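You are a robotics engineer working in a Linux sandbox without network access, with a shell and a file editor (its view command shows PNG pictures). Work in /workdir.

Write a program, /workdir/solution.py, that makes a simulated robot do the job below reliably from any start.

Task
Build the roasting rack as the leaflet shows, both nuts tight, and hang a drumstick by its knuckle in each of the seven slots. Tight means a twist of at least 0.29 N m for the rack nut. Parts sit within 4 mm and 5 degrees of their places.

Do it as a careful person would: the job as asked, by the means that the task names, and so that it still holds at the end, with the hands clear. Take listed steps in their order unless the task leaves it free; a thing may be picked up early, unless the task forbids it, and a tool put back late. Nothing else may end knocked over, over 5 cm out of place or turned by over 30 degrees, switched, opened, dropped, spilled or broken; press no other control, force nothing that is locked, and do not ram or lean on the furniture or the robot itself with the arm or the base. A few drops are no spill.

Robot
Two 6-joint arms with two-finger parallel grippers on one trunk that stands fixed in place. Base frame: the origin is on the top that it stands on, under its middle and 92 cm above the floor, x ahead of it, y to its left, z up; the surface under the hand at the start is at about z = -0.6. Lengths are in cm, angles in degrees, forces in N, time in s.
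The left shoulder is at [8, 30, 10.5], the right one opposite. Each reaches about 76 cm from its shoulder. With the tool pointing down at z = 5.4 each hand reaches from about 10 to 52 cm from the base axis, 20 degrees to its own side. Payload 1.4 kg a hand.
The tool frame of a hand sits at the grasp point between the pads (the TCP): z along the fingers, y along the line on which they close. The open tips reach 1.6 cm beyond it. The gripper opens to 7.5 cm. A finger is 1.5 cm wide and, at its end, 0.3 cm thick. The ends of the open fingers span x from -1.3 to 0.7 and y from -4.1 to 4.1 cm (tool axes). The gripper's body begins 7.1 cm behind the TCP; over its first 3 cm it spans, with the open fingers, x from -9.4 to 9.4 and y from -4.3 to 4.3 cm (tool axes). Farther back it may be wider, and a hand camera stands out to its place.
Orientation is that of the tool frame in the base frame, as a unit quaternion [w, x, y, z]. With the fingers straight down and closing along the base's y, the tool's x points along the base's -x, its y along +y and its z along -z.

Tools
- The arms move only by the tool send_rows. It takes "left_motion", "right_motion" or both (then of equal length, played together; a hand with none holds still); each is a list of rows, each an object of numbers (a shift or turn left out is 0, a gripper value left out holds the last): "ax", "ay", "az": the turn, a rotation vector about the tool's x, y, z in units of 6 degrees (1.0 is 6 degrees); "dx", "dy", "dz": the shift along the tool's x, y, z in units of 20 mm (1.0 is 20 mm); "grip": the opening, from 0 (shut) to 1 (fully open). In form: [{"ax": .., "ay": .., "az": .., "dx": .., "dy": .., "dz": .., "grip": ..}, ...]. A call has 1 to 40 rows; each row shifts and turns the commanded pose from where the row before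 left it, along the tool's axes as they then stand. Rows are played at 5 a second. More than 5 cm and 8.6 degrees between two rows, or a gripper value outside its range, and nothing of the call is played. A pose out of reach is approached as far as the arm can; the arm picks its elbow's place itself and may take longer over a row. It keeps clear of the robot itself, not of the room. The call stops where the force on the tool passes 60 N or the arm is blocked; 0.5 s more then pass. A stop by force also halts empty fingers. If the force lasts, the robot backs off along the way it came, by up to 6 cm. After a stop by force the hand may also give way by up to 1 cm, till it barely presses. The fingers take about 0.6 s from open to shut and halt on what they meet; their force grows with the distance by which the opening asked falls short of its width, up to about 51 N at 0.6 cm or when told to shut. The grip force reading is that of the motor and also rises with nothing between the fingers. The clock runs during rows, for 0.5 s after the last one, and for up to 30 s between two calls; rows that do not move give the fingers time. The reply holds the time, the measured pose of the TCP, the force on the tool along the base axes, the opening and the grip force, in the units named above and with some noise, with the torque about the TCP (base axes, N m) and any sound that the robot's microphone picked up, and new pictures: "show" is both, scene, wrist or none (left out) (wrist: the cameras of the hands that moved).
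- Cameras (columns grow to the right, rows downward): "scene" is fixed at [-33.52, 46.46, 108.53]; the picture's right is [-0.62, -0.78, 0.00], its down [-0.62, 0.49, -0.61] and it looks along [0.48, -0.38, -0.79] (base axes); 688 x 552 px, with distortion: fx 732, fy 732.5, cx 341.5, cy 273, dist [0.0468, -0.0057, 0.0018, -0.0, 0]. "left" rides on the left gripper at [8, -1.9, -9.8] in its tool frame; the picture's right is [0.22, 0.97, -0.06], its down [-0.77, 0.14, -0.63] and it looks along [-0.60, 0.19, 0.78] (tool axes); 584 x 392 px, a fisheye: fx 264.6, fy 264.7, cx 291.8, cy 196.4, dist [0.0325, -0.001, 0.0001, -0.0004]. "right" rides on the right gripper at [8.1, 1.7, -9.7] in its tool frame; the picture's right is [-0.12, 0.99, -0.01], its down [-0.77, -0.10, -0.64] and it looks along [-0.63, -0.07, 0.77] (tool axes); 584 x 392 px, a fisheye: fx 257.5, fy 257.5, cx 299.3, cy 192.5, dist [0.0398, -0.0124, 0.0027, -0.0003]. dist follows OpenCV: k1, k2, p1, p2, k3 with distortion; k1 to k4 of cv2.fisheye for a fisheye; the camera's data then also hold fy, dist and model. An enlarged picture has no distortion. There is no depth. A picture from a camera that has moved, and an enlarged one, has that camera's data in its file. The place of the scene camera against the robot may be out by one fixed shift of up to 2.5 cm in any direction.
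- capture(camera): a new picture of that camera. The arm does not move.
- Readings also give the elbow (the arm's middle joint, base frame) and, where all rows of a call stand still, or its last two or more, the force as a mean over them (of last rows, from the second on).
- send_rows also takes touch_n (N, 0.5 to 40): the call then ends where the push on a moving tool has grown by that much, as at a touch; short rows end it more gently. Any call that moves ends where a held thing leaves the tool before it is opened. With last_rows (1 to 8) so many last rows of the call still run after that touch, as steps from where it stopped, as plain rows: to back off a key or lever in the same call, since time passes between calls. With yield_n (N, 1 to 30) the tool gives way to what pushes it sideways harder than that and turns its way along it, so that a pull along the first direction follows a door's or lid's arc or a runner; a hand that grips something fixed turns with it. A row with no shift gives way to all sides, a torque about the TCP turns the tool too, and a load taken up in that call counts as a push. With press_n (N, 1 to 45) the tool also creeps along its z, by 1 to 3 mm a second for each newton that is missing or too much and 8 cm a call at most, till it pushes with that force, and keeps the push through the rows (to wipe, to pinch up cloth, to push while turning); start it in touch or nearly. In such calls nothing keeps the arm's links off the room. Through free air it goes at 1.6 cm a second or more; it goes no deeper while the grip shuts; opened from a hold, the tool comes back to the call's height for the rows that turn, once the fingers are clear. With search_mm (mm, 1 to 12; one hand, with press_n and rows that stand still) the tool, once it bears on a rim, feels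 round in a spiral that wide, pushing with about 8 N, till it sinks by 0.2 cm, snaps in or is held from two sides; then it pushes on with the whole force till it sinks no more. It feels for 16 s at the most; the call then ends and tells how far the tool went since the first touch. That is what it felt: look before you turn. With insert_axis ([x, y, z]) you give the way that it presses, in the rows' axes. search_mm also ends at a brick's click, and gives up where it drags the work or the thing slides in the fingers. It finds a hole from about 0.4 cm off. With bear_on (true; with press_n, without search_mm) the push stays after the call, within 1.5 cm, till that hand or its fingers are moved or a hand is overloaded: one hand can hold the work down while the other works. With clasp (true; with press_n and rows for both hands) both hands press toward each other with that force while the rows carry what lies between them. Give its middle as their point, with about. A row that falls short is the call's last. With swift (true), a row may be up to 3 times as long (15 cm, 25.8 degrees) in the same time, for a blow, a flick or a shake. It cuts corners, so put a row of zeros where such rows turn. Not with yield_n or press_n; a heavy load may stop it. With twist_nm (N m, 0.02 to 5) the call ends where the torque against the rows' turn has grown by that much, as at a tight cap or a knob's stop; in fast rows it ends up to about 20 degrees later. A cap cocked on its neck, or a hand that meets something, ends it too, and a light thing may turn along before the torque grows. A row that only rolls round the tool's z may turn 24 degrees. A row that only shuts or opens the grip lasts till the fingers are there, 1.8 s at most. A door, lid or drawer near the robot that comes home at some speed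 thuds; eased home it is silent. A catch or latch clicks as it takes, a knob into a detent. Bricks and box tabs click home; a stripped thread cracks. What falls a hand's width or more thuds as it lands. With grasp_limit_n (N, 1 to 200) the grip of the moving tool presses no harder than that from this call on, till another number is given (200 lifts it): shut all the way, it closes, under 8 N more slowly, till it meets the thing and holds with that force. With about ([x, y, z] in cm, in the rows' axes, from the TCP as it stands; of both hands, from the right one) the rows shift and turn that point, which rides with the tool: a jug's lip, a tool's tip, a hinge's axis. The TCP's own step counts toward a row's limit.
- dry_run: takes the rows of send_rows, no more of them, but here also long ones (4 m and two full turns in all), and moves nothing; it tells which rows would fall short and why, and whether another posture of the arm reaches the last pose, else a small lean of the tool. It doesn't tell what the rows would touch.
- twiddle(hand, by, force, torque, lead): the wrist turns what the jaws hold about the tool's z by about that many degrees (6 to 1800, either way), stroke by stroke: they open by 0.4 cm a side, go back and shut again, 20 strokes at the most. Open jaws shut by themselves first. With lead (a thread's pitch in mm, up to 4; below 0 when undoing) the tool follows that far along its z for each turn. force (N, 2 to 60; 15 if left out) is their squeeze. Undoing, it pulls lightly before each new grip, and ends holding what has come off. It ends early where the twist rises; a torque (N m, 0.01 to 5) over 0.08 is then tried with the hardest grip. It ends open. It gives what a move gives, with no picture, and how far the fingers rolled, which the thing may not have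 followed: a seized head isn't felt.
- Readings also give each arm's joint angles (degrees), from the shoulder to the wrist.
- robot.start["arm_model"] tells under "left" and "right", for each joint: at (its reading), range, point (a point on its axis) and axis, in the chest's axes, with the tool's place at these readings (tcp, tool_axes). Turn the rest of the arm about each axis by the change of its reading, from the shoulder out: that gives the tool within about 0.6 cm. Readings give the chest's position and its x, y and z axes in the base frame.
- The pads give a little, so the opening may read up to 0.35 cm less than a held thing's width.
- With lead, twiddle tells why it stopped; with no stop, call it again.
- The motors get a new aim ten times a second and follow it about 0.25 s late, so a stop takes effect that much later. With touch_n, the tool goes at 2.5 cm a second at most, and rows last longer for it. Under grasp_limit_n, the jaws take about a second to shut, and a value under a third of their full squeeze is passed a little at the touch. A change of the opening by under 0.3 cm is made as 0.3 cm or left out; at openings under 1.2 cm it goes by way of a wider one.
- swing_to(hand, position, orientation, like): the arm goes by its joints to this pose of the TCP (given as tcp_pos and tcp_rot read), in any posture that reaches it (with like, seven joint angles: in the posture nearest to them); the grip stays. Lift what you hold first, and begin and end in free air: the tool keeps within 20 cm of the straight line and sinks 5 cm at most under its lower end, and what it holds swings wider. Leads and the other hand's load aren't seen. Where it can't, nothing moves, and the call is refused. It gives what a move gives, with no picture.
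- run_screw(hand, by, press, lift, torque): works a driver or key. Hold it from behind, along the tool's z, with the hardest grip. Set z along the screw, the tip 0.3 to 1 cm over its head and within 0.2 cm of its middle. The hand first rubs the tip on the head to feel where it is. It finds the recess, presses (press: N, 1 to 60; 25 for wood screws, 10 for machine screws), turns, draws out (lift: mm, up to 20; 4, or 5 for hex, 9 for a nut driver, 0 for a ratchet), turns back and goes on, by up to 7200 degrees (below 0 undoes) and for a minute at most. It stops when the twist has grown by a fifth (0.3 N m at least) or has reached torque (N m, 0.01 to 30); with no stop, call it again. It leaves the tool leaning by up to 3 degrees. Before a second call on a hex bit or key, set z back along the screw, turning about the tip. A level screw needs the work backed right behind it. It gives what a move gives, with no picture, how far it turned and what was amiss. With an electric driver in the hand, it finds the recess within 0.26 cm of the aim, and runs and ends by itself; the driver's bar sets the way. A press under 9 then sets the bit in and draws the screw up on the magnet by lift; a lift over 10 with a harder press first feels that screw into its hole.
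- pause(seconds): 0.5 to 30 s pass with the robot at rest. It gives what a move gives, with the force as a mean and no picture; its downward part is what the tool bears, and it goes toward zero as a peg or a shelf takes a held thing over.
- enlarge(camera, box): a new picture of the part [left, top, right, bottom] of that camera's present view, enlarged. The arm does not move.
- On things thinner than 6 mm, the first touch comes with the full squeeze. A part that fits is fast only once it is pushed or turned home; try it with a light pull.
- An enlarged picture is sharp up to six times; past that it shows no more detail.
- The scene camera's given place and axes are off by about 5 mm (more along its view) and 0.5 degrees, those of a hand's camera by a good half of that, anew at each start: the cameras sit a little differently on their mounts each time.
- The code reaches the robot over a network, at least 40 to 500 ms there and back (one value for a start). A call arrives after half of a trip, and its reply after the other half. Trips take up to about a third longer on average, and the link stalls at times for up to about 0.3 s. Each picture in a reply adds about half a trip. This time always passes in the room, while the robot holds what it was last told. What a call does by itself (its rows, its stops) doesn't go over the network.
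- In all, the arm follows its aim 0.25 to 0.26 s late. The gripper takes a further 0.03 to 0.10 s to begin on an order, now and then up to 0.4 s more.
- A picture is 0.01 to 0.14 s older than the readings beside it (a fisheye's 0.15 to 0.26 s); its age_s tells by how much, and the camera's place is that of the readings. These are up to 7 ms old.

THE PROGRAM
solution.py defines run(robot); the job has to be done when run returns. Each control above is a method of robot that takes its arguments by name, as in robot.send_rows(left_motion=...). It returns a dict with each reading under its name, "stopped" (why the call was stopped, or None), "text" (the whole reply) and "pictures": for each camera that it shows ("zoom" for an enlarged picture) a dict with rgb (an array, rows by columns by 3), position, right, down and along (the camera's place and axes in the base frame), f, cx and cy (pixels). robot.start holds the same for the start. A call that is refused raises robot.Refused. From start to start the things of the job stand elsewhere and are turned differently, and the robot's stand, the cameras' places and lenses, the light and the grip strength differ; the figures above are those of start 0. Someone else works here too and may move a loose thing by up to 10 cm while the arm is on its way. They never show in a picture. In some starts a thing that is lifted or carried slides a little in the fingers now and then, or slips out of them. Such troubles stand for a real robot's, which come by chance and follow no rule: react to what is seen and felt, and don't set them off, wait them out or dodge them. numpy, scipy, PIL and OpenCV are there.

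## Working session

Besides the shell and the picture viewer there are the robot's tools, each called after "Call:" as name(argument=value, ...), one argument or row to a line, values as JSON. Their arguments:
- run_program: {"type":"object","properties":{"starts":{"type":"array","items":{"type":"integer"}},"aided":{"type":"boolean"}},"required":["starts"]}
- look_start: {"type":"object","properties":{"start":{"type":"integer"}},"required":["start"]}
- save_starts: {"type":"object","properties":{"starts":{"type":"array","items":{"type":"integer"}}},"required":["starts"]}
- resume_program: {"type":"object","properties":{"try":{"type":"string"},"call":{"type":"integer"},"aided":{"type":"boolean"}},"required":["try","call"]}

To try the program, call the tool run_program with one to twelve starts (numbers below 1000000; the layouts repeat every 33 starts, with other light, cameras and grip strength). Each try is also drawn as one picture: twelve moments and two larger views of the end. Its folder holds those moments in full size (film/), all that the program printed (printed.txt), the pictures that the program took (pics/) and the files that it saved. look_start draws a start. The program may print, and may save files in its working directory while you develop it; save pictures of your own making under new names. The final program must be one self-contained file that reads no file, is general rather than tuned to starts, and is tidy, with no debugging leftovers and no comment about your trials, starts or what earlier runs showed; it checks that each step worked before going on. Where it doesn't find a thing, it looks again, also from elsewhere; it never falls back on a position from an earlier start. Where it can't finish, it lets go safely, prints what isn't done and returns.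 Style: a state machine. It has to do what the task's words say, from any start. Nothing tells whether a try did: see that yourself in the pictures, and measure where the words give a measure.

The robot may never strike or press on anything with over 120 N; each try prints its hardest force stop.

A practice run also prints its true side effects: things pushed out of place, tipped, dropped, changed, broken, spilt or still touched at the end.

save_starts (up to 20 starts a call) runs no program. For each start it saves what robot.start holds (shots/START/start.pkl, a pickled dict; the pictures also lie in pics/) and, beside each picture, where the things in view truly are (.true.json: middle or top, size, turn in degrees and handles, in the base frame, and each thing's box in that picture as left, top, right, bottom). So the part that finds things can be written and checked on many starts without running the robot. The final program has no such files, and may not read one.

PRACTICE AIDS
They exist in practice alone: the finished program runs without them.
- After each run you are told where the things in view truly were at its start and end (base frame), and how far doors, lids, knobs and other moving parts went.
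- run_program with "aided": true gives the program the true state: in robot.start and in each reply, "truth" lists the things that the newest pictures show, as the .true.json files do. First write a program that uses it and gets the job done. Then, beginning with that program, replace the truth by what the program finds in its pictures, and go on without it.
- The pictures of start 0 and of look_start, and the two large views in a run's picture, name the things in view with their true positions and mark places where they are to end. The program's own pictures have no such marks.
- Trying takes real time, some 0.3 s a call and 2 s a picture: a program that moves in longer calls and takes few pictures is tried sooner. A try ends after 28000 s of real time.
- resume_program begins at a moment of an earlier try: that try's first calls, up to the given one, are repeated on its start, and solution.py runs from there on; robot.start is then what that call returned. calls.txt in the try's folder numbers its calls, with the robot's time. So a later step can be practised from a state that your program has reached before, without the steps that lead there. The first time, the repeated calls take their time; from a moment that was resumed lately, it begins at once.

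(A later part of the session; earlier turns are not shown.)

```bash
cd /workdir && sed -n 520,730p src/job.py
```

```text
        """Frames on a fitted nut's axis, a little above the rail."""
        return pose(turn(Z, yaw), (*nut.T[:2, 3], self.rail.at(nut.seat, 0, 0.4)[2, 3] - press))

    def screw(self, arm, nut, grasp, high, low):
        """Run a nut down stroke by stroke: lightly and fast at first, then with a firm grip, feeling the twist."""
        yaws = np.linspace(high, low, 2 + int((high - low) / 15))
        for _ in range(int(12 * 360 / (high - low))):
            arm.grip(SPANS["nut"] * self.scale)
            arm.follow(self.round_nut(nut, yaws[-2::-1]) @ grasp, swift=True)
            nut.T[2, 3] = self.rail.at(nut.seat, 0, max(0.6 - SINKING_PER_TURN * nut.turns, 0))[2, 3]
            self.track(nut, [arm.glance(), arm.look(nut.points(), 3)], BUILT["nut"])
            arm.creep(self.round_nut(nut, high) @ grasp, within=0.12)
            firm = nut.turns > FREE_TURNS * self.scale
            arm.grip(0, 200 if firm else 12)
            if not self.grips(arm, nut):
                raise Trouble("the fingers have missed the nut")
            nut.turns += (high - low) / 360
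            if firm:
                self.wrench(arm, nut, grasp, high, low)
            else:
                arm.follow(self.round_nut(nut, yaws[1:], 0.4) @ grasp, swift=True)
                arm.idle_twists.append(arm.torque[2])
                P('fast', arm.opening, arm.force, arm.torque)
            if nut.tight():
                return
        raise Trouble("the nut does not get tight")

    def wrench(self, arm, nut, grasp, yaw, low):
        """One firm stroke that bears down on the rack; it ends where the twist is enough or grows no more."""
        twists, press = [0.0, 0.0], 2 + 0.7 * min(len(nut.twists), 2)
        arm.slide(self.round_nut(nut, yaw, press) @ grasp, 0.5)
        while yaw > low:
            yaw = max(yaw - np.interp(twists[-1], (0.05, 0.1, 0.3), (24, 10, 3)), low)
            arm.follow([self.round_nut(nut, yaw, press) @ grasp] * 2, swift=True)
            twists.append(arm.torque[2] - np.median(arm.idle_twists[-30:]))
            if max(twists) < 0.06:
                arm.idle_twists.append(arm.torque[2])
            steady = np.convolve(twists, (0.5, 0.5), "valid")
            if steady[-1] > TWIST_AIM or steady.max() > 0.2 and steady[-3:].max() < steady[:-3].max(initial=0) + 0.02:
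                break
        P('wrench', float(nut.turns), np.array(twists[2:]), float(np.median(arm.idle_twists[-30:])), arm.opening, arm.force)
        nut.twists += [steady.max()] * int(steady.max() > 0.2)
        arm.send([arm.q])

    # Hanging the drumsticks
    def hang_drumstick(self):
        rail, slots, arm = self.rail, self.free_seats("drumstick", SLOTS), self.holder()
        if arm:
            slot = max((s for s in slots if s[1] == slots[0][1]), key=lambda s: hanging_ways(self.room, arm, rail, s)[2].max())
        else:
            arm, _, slot = self.take(plan_drumsticks(self.room, rail, slots))
        tool, views = self.bring_upright(arm, slot)
        self.track(rail, views, BUILT["rail"], knuckle_spot(rail, slot, 0, 0))
        arm.slide(self.over_slot(arm, tool, slot, *HANGING_WAY[1]), 0.7)
        self.track(rail, self.sight_drumstick(arm, slot, "knuckle")[0], BUILT["rail"], knuckle_spot(rail, slot, 0, 0))
        arm.creep(self.over_slot(arm, tool, slot, *HANGING_WAY[1]))
        lowest = max(-0.05 - lowest_tip(inv(rail.T) @ self.over_slot(arm, tool, slot, 0, 0)), 0) / self.scale
        arm.slide(self.over_slot(arm, tool, slot, 0, min(lowest + 0.7, HANGING_WAY[1][1])), 0.4)
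        self.set_down_knuckle(arm, tool, slot, lowest)
        return "choose"

    def bring_upright(self, arm, slot):
        """Bring the drumstick, hanging straight, before its slot. Where it sticks at a slant that the hand cannot
        make up for, the hand leans so far that the drumstick's weight turns it between the pads."""
        lag = 0
        for _ in range(9):
            views, clear = self.sight_drumstick(arm, slot, "drumstick")
            straight = lean_of(arm.hold[:3, 2])
            slant = abs(straight - lean_of(arm.tool()[2, :3]))
            if clear and slant < 3.5 and norm((self.over_slot(arm, arm.tool(), slot, *HANGING_WAY[0]) - arm.tool())[:3, 3]) < 1.5:
                return leaning(heading(arm.tool()[:3, 1]) - 90, straight, np.zeros(3), 0.0), views
            lag = max(lag, slant)
            yaw, lean, merit = hanging_ways(self.room, arm, self.rail, slot)
            k = np.argmax(merit - abs(lean - straight) / 150 - 0.35 * (abs(lean - straight) > 3) + self.room.whim(arm.load, len(merit)) / 3)
            P('upright', float(straight), 'slant', float(slant), 'way', float(yaw[k]), lean[k], float(merit[k]), arm.grip_force)
            if abs(lean[k] - straight) > 3:
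                self.lean_over(arm, lean[k] + math.copysign(lag, lean[k] - straight))
                lag = 0
            else:
                arm.squeeze = 5
                self.go_to(arm, self.over_slot(arm, leaning(yaw[k], straight, np.zeros(3), 0.0), slot, *HANGING_WAY[0]))
        raise Trouble("the drumstick does not hang straight")

    def lean_over(self, arm, lean):
        """Go to the nearest pose in free air in which the hand leans so far."""
        for spread in (0.3, 0.6, 1, 1, 1.5, 1.5):
            tool, aside = arm.tool(), self.room.random.normal(0, spread, (1000, 4))
            q, _ = self.room.roomy(arm, leaning(heading(tool[:3, 1]) - 90 + 120 * aside[:, 3], lean, tool[:3, 3] + 15 * aside[:, :3], TIP))
            if len(q):
                return self.travel(arm, q[effort(q, arm.aim).argmin()])
        raise Trouble("there is no room to lean the hand")

    def over_slot(self, arm, tool, slot, out, up):
        """The pose, turned like this tool, that puts the held knuckle so far out of its slot and above the rail.
        It allows for the knuckle's slipping toward the camera's side as the fingers open."""
        spot = knuckle_spot(self.rail, slot, out - 0.2 * slot[1] * tool[:3, 0] @ self.rail.T[:3, 1], up)
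        return shifted(tool, spot - apply(tool @ arm.hold, KNUCKLE_MIDDLE * self.scale * Z))

    def sight_drumstick(self, arm, slot, outline):
        views = [arm.glance(), arm.look((arm.tool() @ arm.hold)[:3, 3] - Z, 4)]
        clear = self.check_hold(arm, views, outline)
        P('held', arm.opening, 'axis', arm.load.T[:3, 2], apply(arm.hold, KNUCKLE_MIDDLE * self.scale * Z), 'at', apply(inv(self.rail.T), arm.load.T[:3, 3]) / self.scale - (slot[0], 0, 0))
        return views, clear

    def set_down_knuckle(self, arm, tool, slot, up):
        part, target = arm.load, self.over_slot(arm, tool, slot, 0, up)
        arm.slide(target, 0.3)
        arm.creep(target, within=0.15, tries=2)
        self.sight_drumstick(arm, slot, "knuckle")
        if norm((self.over_slot(arm, arm.tool(), slot, 0, up) - arm.tool())[:3, 3] * (1, 1, 0.6)) > 0.5:
            arm.slide(self.over_slot(arm, tool, slot, *HANGING_WAY[0]), 0.5)
            raise Trouble("the drumstick does not go into its slot")
        part.seat = slot
        self.let_go(arm)
        part.T = self.place_of(part)
        self.track(part, [arm.look(part.T[:3, 3], 4)], BUILT["drumstick"])
        P('hung', slot, apply(inv(self.rail.T), part.T[:3, 3]) / self.scale - (slot[0], 0, 0))

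    def place_of(self, drumstick):
        return self.rail.at(drumstick.seat[0], drumstick.seat[1] * HANGING_PLACE, 0)

    def askew(self):
        """The hanging drumsticks that have crept toward their slots' mouths."""
        return [p for p in self.room.fitted("drumstick") if (inv(self.place_of(p)) @ p.T)[1, 3] * p.seat[1] > 0.32 + 0.05 * p.failures]

    def reseat_drumstick(self):
        part, plans = self.askew()[0], []
        for arm in self.arms:
            yaw, lean, merit = hanging_ways(self.room, arm, self.rail, part.seat, [part])
            k = (merit + self.room.whim(part, len(merit))).argmax()
            pick = leaning(yaw[k], lean[k], part.at(0, 0, KNUCKLE_MIDDLE)[:3, 3], tip_depth(0.45, lean[k]))
            plans.append(Plan(merit[k], arm, part, inv(part.T) @ pick, part.seat))
        arm, _, slot = self.take(plans)
        self.seize(plans[self.arms.index(arm)])
        part.seat, part.failures = None, part.failures + 1
        self.set_down_knuckle(arm, arm.tool(), slot, 0.05)
        return "choose"

    # Checking, recovering and ending
    def check(self):
        """Look over the rack from several sides, and find each of its topmost parts anew."""
        topped = self.rail.seat is not None
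        base, height = (self.rail, RAIL_TOP) if topped else (self.tray, RAIL_TOP / 2)
        views = [view for x in (-9, 9) for side in (-0.6 * X, 0.2 * X)
                 for view in self.inspect(self.tray.at(x, 0, height)[:3, 3], Z + side, 22, 9)]
        try:
            self.track(base, views, BUILT[base.kind])
        except Lost:
            self.lose(self.tray if self.room.fitted("nut") else base)
            return "choose"
        for part in self.room.fitted("nut") + self.room.fitted("drumstick") if topped else self.room.fitted("post"):
            try:
                self.track(part, best_views(views, part.corners()), np.maximum(BUILT[part.kind], (0, 0, 0.2, 0, 0, 0)))
            except Lost:
                self.lose(part)
            P('seen', part.kind, part.seat, (inv(base.T) @ part.T)[:3, 3] / self.scale)
            if part.kind == "post" and part.T[2, 3] > SOCKET_FLOOR + 0.3:
                part.seat = None
            if part.tight() and (inv(base.T) @ part.T)[2, 3] > 0.3:
                part.twists = []
                raise Trouble("a nut is stuck above the rail")
        self.checked = True
        return "choose"

    def recover(self):
        """Note what is lost, open empty hands, draw up from what they are close to, and put back what will not go in."""
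        if self.tray is None:
            return "survey" if len(self.troubles) < 3 else "finish"
        lost = getattr(self.troubles[-1], "part", None)
        if lost and lost.seat is None:
            self.mirages.append(lost.T[:3, 3])
            self.lose(lost)
        if self.part:
            self.part.failures += 1
        for arm in self.arms:
            if arm.load:
                arm.wait(4)
                if arm.opening < EMPTY:
                    arm.load.T = arm.tool()
                    self.lose(arm.load)
                    arm.load = None
            if not arm.load and arm.span == 0:
                arm.grip(min(arm.opening + 1.6, FULL_OPENING))
            if self.room.clearance(arm, arm.q[None]) < 2 and not (arm.load and arm.load.kind == "drumstick"):
                with contextlib.suppress(Trouble):
                    arm.slide(shifted(arm.tool(), 4 * Z), 0.7, give=60)
        arm = self.holder()
        if arm and (arm.load.failures % 3 == 2 or not self.grips(arm, arm.load)):
            self.put_back(arm)
        elif not arm and self.part and self.part.seat is None and self.part.failures % 3 == 2:
            self.lose(self.part)
        elif not arm and isinstance(self.troubles[-1], Awkward) and self.part in self.room.loose("nut") + self.room.loose("drumstick"):
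            return "move_part"
        return "check" if lost and lost.seat is not None else "choose"

    def finish(self):
        """Set down what is still held, take the hands clear and tell what isn't done."""
        for arm in self.arms:
            with contextlib.suppress(Trouble):
                if arm.load:
                    self.put_back(arm)
                if self.tray:
                    self.park(arm)
        placed = collections.Counter(p.kind for p in self.room.parts if p.seat is not None and (p.kind != "nut" or p.tight()))
        left = [f"{count - placed[kind]} of {count} {kind}(s)" for kind, count in COUNTS.items() if placed[kind] < count]
        left += ["the last check"] * (not left and (not self.checked or bool(self.missing or self.askew())))
        print("Not done: " + ", ".join(left) if left else "Done: the rack is built and loaded.")


def run(robot):
    Job(robot).run()
```

```bash
cd /workdir && cat src/arm.py src/plan.py
```

```text
# --------------------------------------------------------------------- arms
class Trouble(Exception):
    """A step did not go as planned."""


FULL_OPENING = 7.5
FRICTION = np.array([0.15, 0.55, 0.52, 0.35, 0.3, 0.27])
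FINGER_BALLS = np.array([(x, y, z, r) for y, z, r, xs in (
    (0.15, 1.2, 0.4, (-0.6, 0.3)), (0.45, 0, 0.55, (-1.3, 0.2)), (0.85, -1.5, 0.9, (-2.7, -1.4, -0.1)),
    (1.4, -3.3, 1.4, (-4.4, -2.5, -0.6)), (1.8, -5.3, 1.8, (-7, -4, -1))) for x in xs])
HAND_BALLS = np.array([(*p, 1.9) for p in ring(3.3, 7, (-4.4, 0, -8))] + [(-4.4, 0, z, 3.3) for z in (-10, -14, -18)])
N_HAND_BALLS = 2 * len(FINGER_BALLS) + len(HAND_BALLS) + 3
LINK_BALLS = {1: np.array([(0, 0, z, 4.5) for z in (17, 24)]),
              2: np.array([(x, 0, 5.5, 4.2) for x in (2, 8, 14, 20, 24.5)]),
              3: np.array([(0, 0, -6, 4.5), (4, 0, -6, 4.0), (-4, 0, -6, 4.0)])}
WIDE = (0, -0.85), 1.1


def dangle(tool, hold):
    """The pose into which a drumstick swings when its knuckle is held lightly."""
    y, knuckle = tool[..., :3, 1], (tool @ hold @ (0, 0, KNUCKLE_MIDDLE, 1))[..., :3]
    x = unit(np.cross(y, Z))
    return pose(np.stack([x, y, np.cross(x, y)], -1), knuckle - KNUCKLE_MIDDLE * np.cross(x, y))


class Arm:
    """One arm. Its joint angles are those of the motors; its poses are the true ones."""

    def __init__(self, robot, hand, calibration):
        self.robot, self.hand, self.calibration = robot, hand, calibration
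        self.lens, self.reply = robot.start["pictures"][hand], robot.start
        self.aim = self.sent = self.q
        self.span, self.squeeze, self.sag, self.play = FULL_OPENING, 200, np.zeros(6), np.zeros(6)
        self.load = self.hold = self.grasped = self.lift = self.wide = None
        self.rest, self.idle_twists = np.array([0.0, -20, 84, 86, 0, 0]), [0.06]

    @property
    def q(self):
        return inverse(self.hand, read_pose(self.reply, self.hand))

    @property
    def opening(self):
        return self.reply[self.hand + "_opening"]

    @property
    def grip_force(self):
        return self.reply[self.hand + "_finger_force"]

    @property
    def force(self):
        return np.array(self.reply.get(self.hand + "_mean force") or self.reply[self.hand + "_wrist_force"])

    @property
    def torque(self):
        return np.array(self.reply[self.hand + "_ft_torque"])

    def tool(self, q=None):
        """The tool's pose at these angles, or where it stands."""
        q = self.q if q is None else q
        true = q + self.calibration.offset(self.hand, q) + self.play
        return shifted(forward(self.hand, true), self.calibration.stand(self.hand))

    def angles(self, poses):
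        q = inverse(self.hand, shifted(poses, -self.calibration.stand(self.hand))) - self.play
        return q - self.calibration.offset(self.hand, q - self.calibration.offset(self.hand, q))

    def nearest(self, poses, give=15):
        """Joint angles along poses; at a joint's limit the tool keeps its place and turns by up to so many degrees."""
        def misfit(q, target):
            off = inv(target) @ self.tool(q)
            return np.r_[60 * off[:3, 3], turn_of(off) * (1.4, 1, 1)]

        path = np.vstack([self.aim, self.angles(poses)])
        for k in np.nonzero(slack(path[1:]) < 0)[0]:
            guess = np.clip(path[k + 1] if slack(path[k + 1]) > -30 else path[k], LOW, HIGH)
            fit = optimize.least_squares(misfit, guess, bounds=(LOW, HIGH), args=(poses[k],), ftol=1e-3, max_nfev=25)
            if norm(fit.fun) > give:
                raise Trouble("a pose is out of reach")
            path[k + 1] = fit.x
        return path[1:]

    def balls(self, q, span=None):
        """Centres and radii of balls over the fingers (tips first), hand and links; with no span given also over the load."""
        load = self.load if span is None else None
        finger = FINGER_BALLS + (0, (max(self.span, self.opening) if span is None else span) / 2, 0, 0)
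        eye = self.calibration.camera(self.hand)[:3, 3]
        hand = [np.stack([finger, finger * (1, -1, 1, 1)], 1).reshape(-1, 4), HAND_BALLS,
                np.c_[np.linspace(eye + (0.8, 0, -0.7), (2, 0, -12.5), 3), [1.6, 1.4, 1.4]]]
        if load:
            hand.append(np.c_[apply(self.hold, load.balls[:, :3]), load.balls[:, 3]])
        frames, groups = chain(self.hand, q + self.calibration.offset(self.hand, q)), {6: np.vstack(hand), **LINK_BALLS}
        centres = [g[:, :3] @ frames[k][..., :3, :3].swapaxes(-1, -2) + frames[k][..., None, :3, 3] for k, g in groups.items()]
        radii = [g[:, 3] for g in groups.values()]
        if load and load.kind == "drumstick":
            hanging = dangle(frames[6], self.hold)
            centres.append(load.balls[:, :3] @ hanging[..., :3, :3].swapaxes(-1, -2) + hanging[..., None, :3, 3])
            radii.append(load.balls[:, 3])
        return np.concatenate(centres, -2) + self.calibration.stand(self.hand), np.concatenate(radii)

    def send(self, path, span=None, lead=0.0, swift=False):
        """Play a row for each of these joint angles, led by so many degrees; the first row sets the fingers' span."""
        orders = np.vstack([self.sent, np.clip(path + self.sag + lead, LOW - 1.5, HIGH + 1.5)])
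        poses, longest = forward(self.hand, orders), np.array([4.8, 8.3]) * (3 if swift else 1)
        poses = np.concatenate([poses[:1]] + [line(a, b, *longest) for a, b in zip(poses, poses[1:])])
        steps = inv(poses[:-1]) @ poses[1:]
        rows = [dict(zip(("ax", "ay", "az", "dx", "dy", "dz"), map(float, r)))
                for r in np.c_[turn_of(steps) / 6, steps[:, :3, 3] / 2]]
        if span is not None:
            self.span, rows[0]["grip"] = span, float(np.clip(span / FULL_OPENING, 0, 1))
        self.wide = None
        for first in range(0, len(rows), 40):
            self.reply = self.robot.send_rows(swift=swift, grasp_limit_n=self.squeeze,
                                              **{self.hand + "_motion": rows[first:first + 40]})
            why = self.reply["stopped"] or "out of reach" in self.reply["text"] and "the arm fell short"
            if why:
                self.start_afresh()
                raise Trouble(why)
        self.aim, self.sent = np.array(path[-1]), orders[-1]

    def start_afresh(self):
        """After a call that ended early, make the pose that is read the one from which the next rows start."""
        self.aim = self.sent = self.q
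        with contextlib.suppress(self.robot.Refused):
            self.reply = self.robot.swing_to(hand=self.hand, position=self.reply[self.hand + "_tcp_pos"],
                                             orientation=self.reply[self.hand + "_tcp_rot"])

    def wait(self, rows=2):
        self.send([self.aim] * rows, lead=self.sent - self.aim - self.sag)

    def grip(self, span, squeeze=200):
        self.squeeze = squeeze
        self.send([self.aim], span, self.sent - self.aim - self.sag)

    def sweep(self, way):
        """Go through joint angles, starting and ending each stretch softly."""
        corners, path, speed = np.vstack([self.aim, way]), [], 2.5 if self.load else 4.0
        for a, b in zip(corners, corners[1:]):
            poses = forward(self.hand, np.linspace(a, b, 9))
            steps = inv(poses[:-1]) @ poses[1:]
            length = np.maximum(norm(steps[:, :3, 3]), norm(turn_of(steps)) / 1.8).sum()
            pace = np.minimum(np.arange(1, math.ceil(length / speed) + 3), 3.0)
            pace = np.cumsum(np.minimum(pace, pace[::-1]))
            path.append(a + np.outer(pace / pace[-1], b - a))
        self.play = np.zeros(6)
        self.send(np.vstack(path))

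    def follow(self, poses, swift=False, give=15):
        """Go through poses, each joint led by what its friction holds it back."""
        path = self.nearest(np.asarray(poses), give)
        moved = path - np.vstack([[self.q] * 3, path])[:-3]
        self.send(path, lead=FRICTION * np.tanh(moved / 0.15), swift=swift)

    def slide(self, target, step=1.0, give=15):
        self.follow(line(self.tool(self.aim), target, step), give=give)

    def circle(self, centre, radius):
        self.follow(shifted(centre, ring(radius, 10, 0)[np.arange(12) % 10]))

    def creep(self, target, points=(0, 0, 0), within=0.08, tries=4):
        """Work against sag and friction until the readings put these points of the tool on the target."""
        for _ in range(tries):
            if norm((apply(self.tool(), points) - apply(target, points)) * (1, 1, 0.6)).max() < within:
                break
            self.follow([target])
            self.sag = np.clip(self.sag + 0.4 * (self.aim - self.q), -1, 1)

    def picture(self, centre, half):
        reply = self.robot.enlarge(camera=self.hand, box=zoom_box(self.lens, centre, half))
        return self.calibration.view(reply["pictures"]["zoom"], self.hand, self.opening)

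    def glance(self):
        """A wide picture from where the hand stands; it also tells the joints' play."""
        if self.wide is None:
            self.wide = self.picture(*WIDE)
            self.calibration.locate(self.wide)
            self.play = self.wide.play
        return self.wide

    def look(self, points, margin=1.0):
        """A picture that is enlarged on these points."""
        wide = self.glance()
        seen = apply(inv(wide.T), np.reshape(points, (-1, 3)))
        depth = np.maximum(seen[:, 2:], 0.45 * norm(seen)[:, None])
        lo, hi = ((seen[:, :2] - margin) / depth).min(0), ((seen[:, :2] + margin) / depth).max(0)
        hi[1] = max(hi[1], 2 * WIDE[0][1] - lo[1])
        view = self.picture((lo + hi) / 2, np.clip((hi - lo).max() / 2, 0.25, 1.4))
        self.calibration.place(view, wide.play)
        view.doubt = wide.doubt
        return view


# ------------------------------------------------------------------- grasps
TIP, PAD_MIDDLE, PAD_HALF = 1.6, -0.15, 0.85
WIDTHS = {"post": POST_WIDTH, "rail": SLOT_PITCH - 2 * SLOT_HALF, "nut": 2 * NUT_RADIUS, "drumstick": 2 * KNUCKLE_RADIUS}
SPANS = {"post": 4.0, "rail": 5.25, "nut": 4.6, "drumstick": 4.2}
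HANGING_PLACE, HANGING_WAY, HANGING_LAG = 1.85, ((3.3, 1.4), (2.1, 1.2), (0, 0.5), (0, 4)), 12

HOPELESS = -5
Plan = collections.namedtuple("Plan", "merit arm part grasp goal")


def leaning(yaw, lean, spot, depth):
    """Tool poses that lean from straight down, the camera's side sinking, with the spot so deep between the tips."""
    R = turn(Z, yaw) @ turn(Y, -np.asarray(lean, float)) @ DOWN
    return pose(R, spot - R[..., 0] * PAD_MIDDLE - R[..., 2] * (TIP - np.asarray(depth)[..., None]))


def lean_of(up):
    """The lean at which this direction of the tool points upward."""
    return math.degrees(math.atan2(-up[0], -up[2]))


def tip_depth(height, lean):
    """How deep a spot at this height over a floor can lie between tips that lean so far."""
    return (height - PAD_HALF * abs(np.sin(np.radians(lean)))) / np.cos(np.radians(lean))


def nut_grasps(yaw, lean, scale):
    return leaning(yaw, lean, Z * 1.15 * scale, tip_depth(1.15 * scale - 0.2, lean))


def lowest_tip(tools):
    return (tools[..., 2, :] @ np.transpose([(PAD_MIDDLE + side * PAD_HALF, 0, TIP, 1) for side in (-1, 1)])).min(-1)


def underside(part, T):
    return (T[..., 2, :3] @ part.balls[:, :3].T - part.balls[:, 3]).min(-1) + T[..., 2, 3]


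def footing(part):
    """The point of the floor under a resting part's middle."""
    return np.r_[part.points().mean(0)[:2], underside(part, part.T)]


def spun(part, R, places):
    """Poses in which a part, tilted like R and turned any way round, rests with its middle on one of these places."""
    poses = pose(turn(Z, range(0, 360, 30)) @ R) @ pose(p=-part.balls[:, :3].mean(0))
    return np.concatenate([shifted(poses, place - np.outer(underside(part, poses), Z)) for place in places])


def across(drumstick, along, side, lean, roll):
    """Tool poses that close across a lying drumstick, so far along it."""
    T, depth = drumstick.T, tip_depth(1.05 * drumstick.scale - abs(roll) / 50, lean)
    spots = apply(T, np.outer(along, drumstick.scale * Z))
    return pose(turn(T[:3, 2], roll), spots) @ leaning(heading(np.outer(side, T[:3, 2])), lean, np.zeros(3), depth)


def grasps(part, T):
    """Tool poses, in the frame of a part that rests at T, by which it can be carried, and what speaks against each."""
    s, floor = part.scale, underside(part, T)
    if part.kind == "post":
        yaw, lean, height = combinations(range(0, 360, 90), (-110, -90, *range(-50, 61, 10), 90, 110), (4, 7.5, 10.5, 12.3))
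        picks = T @ leaning(yaw, lean, np.outer(height, Z * s), 1.4)
        against = abs(lean - 10) / 300 + np.where(abs(lean) > 60, 0.5, 99 * (height < 10))
    elif part.kind == "drumstick":
        along, side, lean, roll = combinations((-2.2, -3.3), (1, -1), range(-50, 51, 10), range(-24, 25, 8))
        picks, against = across(part, along, side, lean, roll), abs(lean) / 200 + abs(roll) / 100
    elif part.kind == "nut":
        yaw, lean = combinations(range(0, 360, 30), range(-180, 180, 10))
        picks = T @ leaning(yaw, lean, Z * 1.15 * s, 0.9)
        against = abs(picks[:, 2, 1]) + abs(picks[:, 2, 0]) / 4
    else:
        yaw, lean, tab = combinations((90, -90), range(0, 51, 10), (-1, 0, 1))
        spots = np.c_[tab * SLOT_PITCH / 2, np.where(tab, 2.35, -2.35), np.full(len(tab), -RAIL_THICKNESS / 2)]
        picks, raised = T @ leaning(yaw, lean, spots * s, tip_depth(1.1 * s, lean)), T[2, 3] > 1.5
        floor, against = floor * (not raised), 0.1 * abs(tab) + (abs(lean - 25) / 200 if raised else lean / 5)
    return inv(T) @ shifted(picks, np.outer(np.maximum(floor + 0.08 - lowest_tip(picks), 0), Z)), against


def before(part, picks):
    """Where the hand stands just before it closes in."""
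    return shifted(picks, -6 * picks[..., :3, 2] if part.kind == "post" else 4.5 * Z)


def merit_of(comfort):
    """A grasp with little room counts as much worse, and one with none as hopeless."""
    return comfort - 3 * np.maximum(0.25 - comfort, 0) - 9 * (comfort <= 0)


def pick_comfort(room, arm, part, picks):
    return room.comfort(arm, [picks, before(part, picks)], SPANS[part.kind] * part.scale, [part])


def plan_carry(room, arm, part, goals, rise, start=None, worth=0.0):
    """The grasp and the index of the goal that suit best for setting a part down from so far above."""
    start = part.T if start is None else start
    if arm.load:
        holds, against, comfort = inv(arm.hold)[None], np.zeros(1), np.ones(1)
    else:
        holds, against = grasps(part, start)
        holds, against = holds[against < 9], against[against < 9]
        comfort = pick_comfort(room, arm, part, start @ holds)
    comfort = np.repeat(comfort[:, None], len(goals), 1)
    live = np.nonzero(comfort > 0)
    ends = goals[live[1]] @ holds[live[0]]
    comfort[live] = np.minimum(comfort[live], room.comfort(arm, [ends, shifted(ends, rise * Z)], WIDTHS[part.kind] + 1, [part]))
    merit = merit_of(comfort) + worth - (against + room.whim(part, len(holds)))[:, None]
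    k, goal = np.unravel_index(merit.argmax(), merit.shape)
    return Plan(merit.max(), arm, part, holds[k], goal)


def stroke(room, arm, nut, seat, grasp):
    """The widest range of turns about a nut's axis, highest first, that the arm can make with this grasp."""
    yaws, run, best = np.arange(0, -720, -10), [], []
    poses = seat @ pose(turn(Z, yaws[:36])) @ grasp
    comfort = room.comfort(arm, [shifted(poses, Z * rise) for rise in (0.3, 1.0)], SPANS["nut"], [nut])
    for yaw, free in zip(yaws, np.tile(comfort > 0.15, 2)):
        run = run + [yaw] if free else []
        best = max(best, run, key=len)
    return (best[0], best[-1]) if best else (0, 0)


def plan_nut(room, arm, nut, seat, lean):
    """How an arm would take a nut with this lean; the goal is the grasp and the stroke with which it would turn it."""
    grasp, turns = nut_grasps(0, lean, nut.scale), pose(turn(Z, np.arange(0, 360, 15)))
    comfort, (high, low) = pick_comfort(room, arm, nut, nut.T @ turns @ grasp), stroke(room, arm, nut, seat, grasp)
    comfort += bool(arm.load) * 99 + 0.1 * np.maximum(np.minimum(np.roll(comfort, 2), np.roll(comfort, -2)), 0)
    merit = merit_of(min(comfort.max(), 0.6, (high - low - 40) / 100)) + min(high - low, 170) / 170 - abs(lean - 15) / 100
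    return Plan(merit + room.whim(nut) - 99 * (nut.T[2, 2] < 0.5 and not arm.load), arm, nut, turns[comfort.argmax()] @ grasp, (grasp, high, low))


def knuckle_spot(rail, slot, out, up):
    """Where a knuckle's middle is, so far out of its slot and above the rail."""
    return rail.at(slot[0], slot[1] * (HANGING_PLACE + out), KNUCKLE_MIDDLE + up)[:3, 3]


def hanging_ways(room, arm, rail, slot, skip=()):
    """Yaws and leans with which the hand can bring a knuckle into a slot, and the merit of each."""
    yaw, lean = combinations(np.arange(0, 360, 15), range(-20, 46, 5))
    poses = [leaning(yaw + heading(rail.T[:3, 1]), lean, knuckle_spot(rail, slot, *step), 0.8) for step in HANGING_WAY]
    merit = merit_of(np.minimum(room.comfort(arm, poses, 3.4, skip), 0.6)) - 0.2 * abs(np.sin(np.radians(yaw)))
    return yaw + heading(rail.T[:3, 1]), lean, merit - abs(lean - 12) / 200


def knuckle_picks(room, arm, part):
    """Tool poses that take a lying drumstick, the leans at which it will then hang straight, and the merit of each."""
    side, lean, roll = combinations((1, -1), range(-30, 41, 10), (0, -8, 8))
    picks = across(part, KNUCKLE_MIDDLE, side, lean, roll)
    merit = merit_of(np.minimum(pick_comfort(room, arm, part, picks), 0.6)) - abs(lean) / 200 - abs(roll) / 25
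    return picks, lean + side * HANGING_LAG, merit + room.whim(part, len(merit))


def plan_drumsticks(room, rail, slots):
    """Share the loose drumsticks out among the free slots; gives the plans for the first open row."""
    loose = room.loose("drumstick")
    picks = {(arm, part): knuckle_picks(room, arm, part) for arm in room.arms for part in loose}
    ways = {(arm, slot): hanging_ways(room, arm, rail, slot) for arm in room.arms for slot in slots}

    def plan(arm, part, slot):
        (poses, straight, here), (_, leans, there) = picks[arm, part], ways[arm, slot]
        merit = here + (there - abs(straight[:, None] - leans) / 80).max(1)
        return Plan(merit.max(), arm, part, inv(part.T) @ poses[merit.argmax()], slot)

    table = [[max((plan(arm, part, slot) for arm in room.arms), key=lambda p: p.merit) for slot in slots] for part in loose]
    urgency = [1.1 if slot[1] == slots[0][1] else 1 for slot in slots]
    pairs = zip(*optimize.linear_sum_assignment(np.multiply([[p.merit for p in row] for row in table], urgency), maximize=True))
    return [table[i][j] for i, j in pairs if slots[j][1] == slots[0][1]]
```

```bash
cd /workdir && cat src/room.py
```

```text
# ----------------------------------------------------------------- the room
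BOARD, UNKNOWN_HEIGHT, ELBOW_ROOM, CUPBOARD_FRONT, CUPBOARD_HEIGHT = 0.8, 23, 13, 34, 49
SPACE = np.array([(-30, -95, 0), (80, 75, 60)])
TIP_ALLOWANCE = np.repeat([1.3, 0.9, 0.5], [4, 4, 6])
# Rounded boxes that cover each part: centre, half sizes, rounding.
SOLIDS = {
    "tray": [solid for side in (-1, 1) for solid in (
        ((0, side * (TRAY_HALF[1] - 0.3), TRAY_RIM / 2), (TRAY_HALF[0] - 0.3, 0, TRAY_RIM / 2 - 0.3), 0.3),
        ((side * (TRAY_HALF[0] - 0.3), 0, TRAY_RIM / 2), (0, TRAY_HALF[1] - 0.3, TRAY_RIM / 2 - 0.3), 0.3),
        ((side * SOCKET_X, 0, SOCKET_TOP / 2), (0.75, 0.75, SOCKET_TOP / 2 - 0.3), 0.3))],
    "post": [((0, 0, 7.4), (0, 0, 6.9), 0.7)],
    "rail": [((0, 0, -RAIL_THICKNESS / 2), (*RAIL_HALF - 0.15, 0), 0.15)],
    "nut": [((0, 0, 0.9), (0.35, 0.35, 0), 0.9)],
    "drumstick": [((0, 0, 0.4), (0, 0, 0), 1.1), ((0, 0, -2.5), (0, 0, 1.5), 0.7), ((0, 0, -7.2), (0, 0, 1.3), 1.95)],
}
TWIST_NEEDED, TWIST_AIM = 0.29, 0.4
SHOWN_IN_RACK = {"post": "standing post", "drumstick": "knuckle"}


class Part:
    """A piece of the kit or a drumstick. Its home is where it was first taken from, its seat its place in the rack, if any."""

    def __init__(self, kind, T, scale):
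        self.kind, self.T, self.scale, self.home = kind, T, scale, None
        self.seat, self.failures, self.shifts, self.turns, self.twists = None, 0, 0, 0, []
        self.balls = scale * np.array([
            (*p, r) for c, half, r in SOLIDS[kind]
            for p in c + np.transpose(combinations(*[np.linspace(-h, h, 1 + math.ceil(h)) for h in half]))])

    def tight(self):
        """Whether a nut has taken enough twist; the more strokes have slipped on it, the less reserve is asked."""
        return max(self.twists, default=0) > np.interp(len(self.twists), (1, 7), (TWIST_AIM, TWIST_NEEDED))

    def at(self, *point):
        """The frame at a point of the part, given in nominal sizes."""
        return self.T @ pose(p=np.array(point) * self.scale)

    def points(self):
        return apply(self.T, self.balls[:, :3])

    def outline(self):
        return OUTLINES[self.kind if self.seat is None else SHOWN_IN_RACK.get(self.kind, self.kind)]

    def corners(self):
        return apply(self.T, self.outline()[:, :3] * self.scale)

    def solids(self):
        return [(self.at(*c), np.array(half) * self.scale, r * self.scale) for c, half, r in SOLIDS[self.kind]]


def distance(solid, points):
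    T, half, rounding = solid
    d = abs((points - T[:3, 3]) @ T[:3, :3]) - half
    return norm(np.maximum(d, 0)) + np.minimum(d.max(-1), 0) - rounding


class Room:
    """What the arms have to keep clear of, and ways between it."""

    def __init__(self, arms):
        self.arms, self.parts, self.random = arms, [], np.random.default_rng(0)
        self.tall, self.worked, self.field = 0, np.array([foot(hand) - X * x for hand in SIDE for x in (0, 30)]), None

    def all(self, kind):
        return [p for p in self.parts if p.kind == kind]

    def loose(self, kind):
        return [p for p in self.all(kind) if p.seat is None]

    def fitted(self, kind):
        return [p for p in self.all(kind) if p.seat is not None]

    def other(self, arm):
        return self.arms[arm is self.arms[0]]

    def whim(self, part, shape=None):
        """Chance terms for the merits of plans, so that a part with which things went wrong is tried in other ways."""
        return self.random.normal(0, 0.12 * min(part.failures, 4), shape)

    def chart(self, views):
        heights = ndimage.maximum_filter(relief(views, grid(*SPACE, 0.4, 0)), 9)
        self.tall = sample(np.float32(heights + 2 * (heights > 0)), (grid(*SPACE, 1.0, 0) - SPACE[0])[..., :2] / 0.4)

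    def fence(self):
        """Map the distance to tall things, to the robot's mast and feet, and to the unknown beyond the parts' area."""
        self.worked = np.vstack([self.worked] + [p.points() for p in self.parts])
        floor, sides = grid(*SPACE, 1.0, 0), spatial.ConvexHull(self.worked[:, :2]).equations
        beyond, x, y = (floor[..., :2] @ sides[:, :2].T + sides[:, 2]).max(-1), floor[..., 0], floor[..., 1]
        mast, feet = np.hypot(x + 3, y), np.hypot(x - foot("left")[0], abs(y) - foot("left")[1])
        heights = np.max([self.tall * (beyond > 1), UNKNOWN_HEIGHT * (beyond > ELBOW_ROOM), 99 * (mast < 6.3), 8 * (mast < 8),
                          15 * (feet < 6), 99 * (y > self.worked[:, 1].max() + ELBOW_ROOM - 2)], 0)
        z = np.arange(SPACE[1, 2])
        free = (z >= heights[..., None]) & ((z < CUPBOARD_HEIGHT) | (x < CUPBOARD_FRONT)[..., None])
        self.field = np.float32(ndimage.distance_transform_edt(free).swapaxes(0, 1))

    def to_surroundings(self, centres, radii):
        return ndimage.map_coordinates(self.field, np.moveaxis(centres - SPACE[0], -1, 0), order=1, mode="nearest") - radii

    def to_parts(self, centres, radii, skip):
        """The gap, up to 5 cm, between each of these balls and the parts."""
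        gaps = np.full(centres.shape[:-1], 5.0)
        for solid in [s for p in self.parts if p not in skip for s in p.solids()]:
            reach = abs(solid[0][:3, :3]) @ solid[1] + solid[2] + 5 + radii[:, None]
            near = np.nonzero((abs(centres - solid[0][:3, 3]) < reach).all(-1))
            gaps[near] = np.minimum(gaps[near], distance(solid, centres[near]) - radii[near[-1]])
        return gaps

    def overlap(self, part, T):
        return -self.to_parts(apply(T, part.balls[:, :3]), part.balls[:, 3], [part]).min()

    def vacant(self, part, poses, skip=()):
        """Those of these poses in which there is room for a part."""
        centres, radii = np.array([apply(T, part.balls[:, :3]) for T in poses]), part.balls[:, 3]
        return poses[np.minimum(self.to_parts(centres, radii, [part, *skip]), self.to_surroundings(centres, radii)).min(1) > 0.7]

    def gaps(self, arm, q, span=None, skip=()):
        """Gaps by row of joint angles, kind of obstacle and ball of the arm; the other arm counts as being at rest."""
        centres, radii = arm.balls(q, span)
        frames, (others, sizes) = chain(arm.hand, q), self.other(arm).balls(self.other(arm).rest, FULL_OPENING)
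        beside = (centres - frames[1][:, None, :3, 3]) @ frames[1][:, :3, :3]
        beside[..., 2] -= np.clip(beside[..., 2], 0, UPPER)
        wrist_out = ((frames[5] - frames[0])[:, :3, 3] * frames[0][:, :3, 0]).sum(1)
        apart = (spatial.distance.cdist(centres.reshape(-1, 3), others) - sizes).min(1).reshape(len(q), -1)
        return np.stack([self.to_parts(centres, radii, [arm.load, *skip]), self.to_surroundings(centres, radii),
                         centres[..., 2] - BOARD - radii, apart - radii - 1,
                         np.where(np.arange(len(radii)) < N_HAND_BALLS, norm(beside) - radii - 6, wrist_out[:, None] - 2)], 1)

    def clearance(self, arm, q):
        return self.gaps(arm, q).min((1, 2))

    def comfort(self, arm, stages, span, skip):
        """From 0 (barely) to 1 (easily), or below 0: how well the arm can take each choice of pose in all its stages."""
        angles = [arm.angles(poses) for poses in stages]
        comfort = np.minimum(np.min([slack(q) for q in angles], 0) / 12, 1)
        for q in angles:
            live = comfort > 0
            if live.any():
                gaps = self.gaps(arm, q[live], span, skip).min(1)
                gaps[:, :len(TIP_ALLOWANCE)] += TIP_ALLOWANCE
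                comfort[live] = np.minimum(comfort[live], gaps.min(1) / 1.5)
        return comfort

    def roomy(self, arm, poses):
        """Joint angles for those of these poses that lie in free air, and their indices."""
        q = arm.angles(poses)
        k = np.nonzero(slack(q) > 2)[0]
        k = k[self.clearance(arm, q[k]) > 2.5] if len(k) else k
        return q[k], k

    def route(self, arm, goal):
        """Joint angles that lead to the goal through free air; near its ends the way may be as tight as they are."""
        ends = np.array([arm.aim, goal])
        room, trees = self.gaps(arm, ends).min(2), ([ends[:1]], [ends[1:]])

        def allowed(q, margin):
            needed = (room - 0.3 + 0.05 * margin * effort(q[:, None], ends)[..., None]).min(1)
            return (self.gaps(arm, q).min(2) > np.minimum(needed, margin)).all(1)

        def free(a, b, margin):
            q = np.linspace(a, b, 3 + int(effort(a, b)))
            return allowed(q[::5], margin).all() and allowed(q, margin).all()

        def shortened(way, margin):
            k = next(k for k in range(len(way) - 1, 0, -1) if k == 1 or free(way[0], way[k], margin))
            return [way[k]] + (shortened(way[k:], margin) if k < len(way) - 1 else [])

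        if free(*ends, 2):
            return [goal]
        for spread, margin in ((6, 2), (12, 2), (25, 2), (45, 2), (6, 1), (12, 1), (25, 1), (45, 1)):
            aside = self.random.normal(0, spread, (400, 6)) * (1, 1, 1, 0.5, 0.5, 1)
            aside[:, 3] -= aside[:, 1] + aside[:, 2]
            vias = ends[0] + np.clip(self.random.uniform(-0.3, 1.3, (400, 1)), 0, 1) * (goal - ends[0]) + aside
            vias = np.clip(vias, LOW + 2, HIGH - 2)
            vias = vias[allowed(vias, margin + 0.5)][:80]
            for via in vias[np.argsort(effort(vias[:, None], ends).sum(1))]:
                ways = []
                for tree in trees:
                    way = min(tree, key=lambda w: effort(w[-1], via))
                    if free(way[-1], via, margin):
                        ways.append(np.vstack([way, via]))
                        tree.append(ways[-1])
                if len(ways) == 2:
                    return shortened(np.vstack([ways[0], ways[1][-2::-1]]), margin)
        raise Trouble("there is no free way")

    def viewpoints(self, arm, target, side, reach):
        """Joint angles from which the camera sees the target from about that side and distance, with their faults."""
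        n = 1200
        sides = unit(unit(side) + self.random.normal(0, 0.25, (n, 3)))
        eyes = target + sides * reach * self.random.uniform(0.85, 1.4, (n, 1))
        rays = unit(np.c_[self.random.uniform(-0.3, 0.3, n), self.random.uniform(-0.75, -0.45, n), np.ones(n)])
        aimed = turn(unit(np.cross(sides, rays)), np.degrees(np.arccos(-(rays * sides).sum(1))))
        cameras = pose(turn(sides, self.random.uniform(0, 360, n)) @ aimed, eyes)
        q, k = self.roomy(arm, cameras @ inv(arm.calibration.camera(arm.hand)))
        faults = norm(eyes[k] - target - unit(side) * reach) + 0.03 * norm(q - arm.aim) + 10 * bool(arm.load)
        return [(fault, arm, angles) for fault, angles in zip(faults, q)]
```

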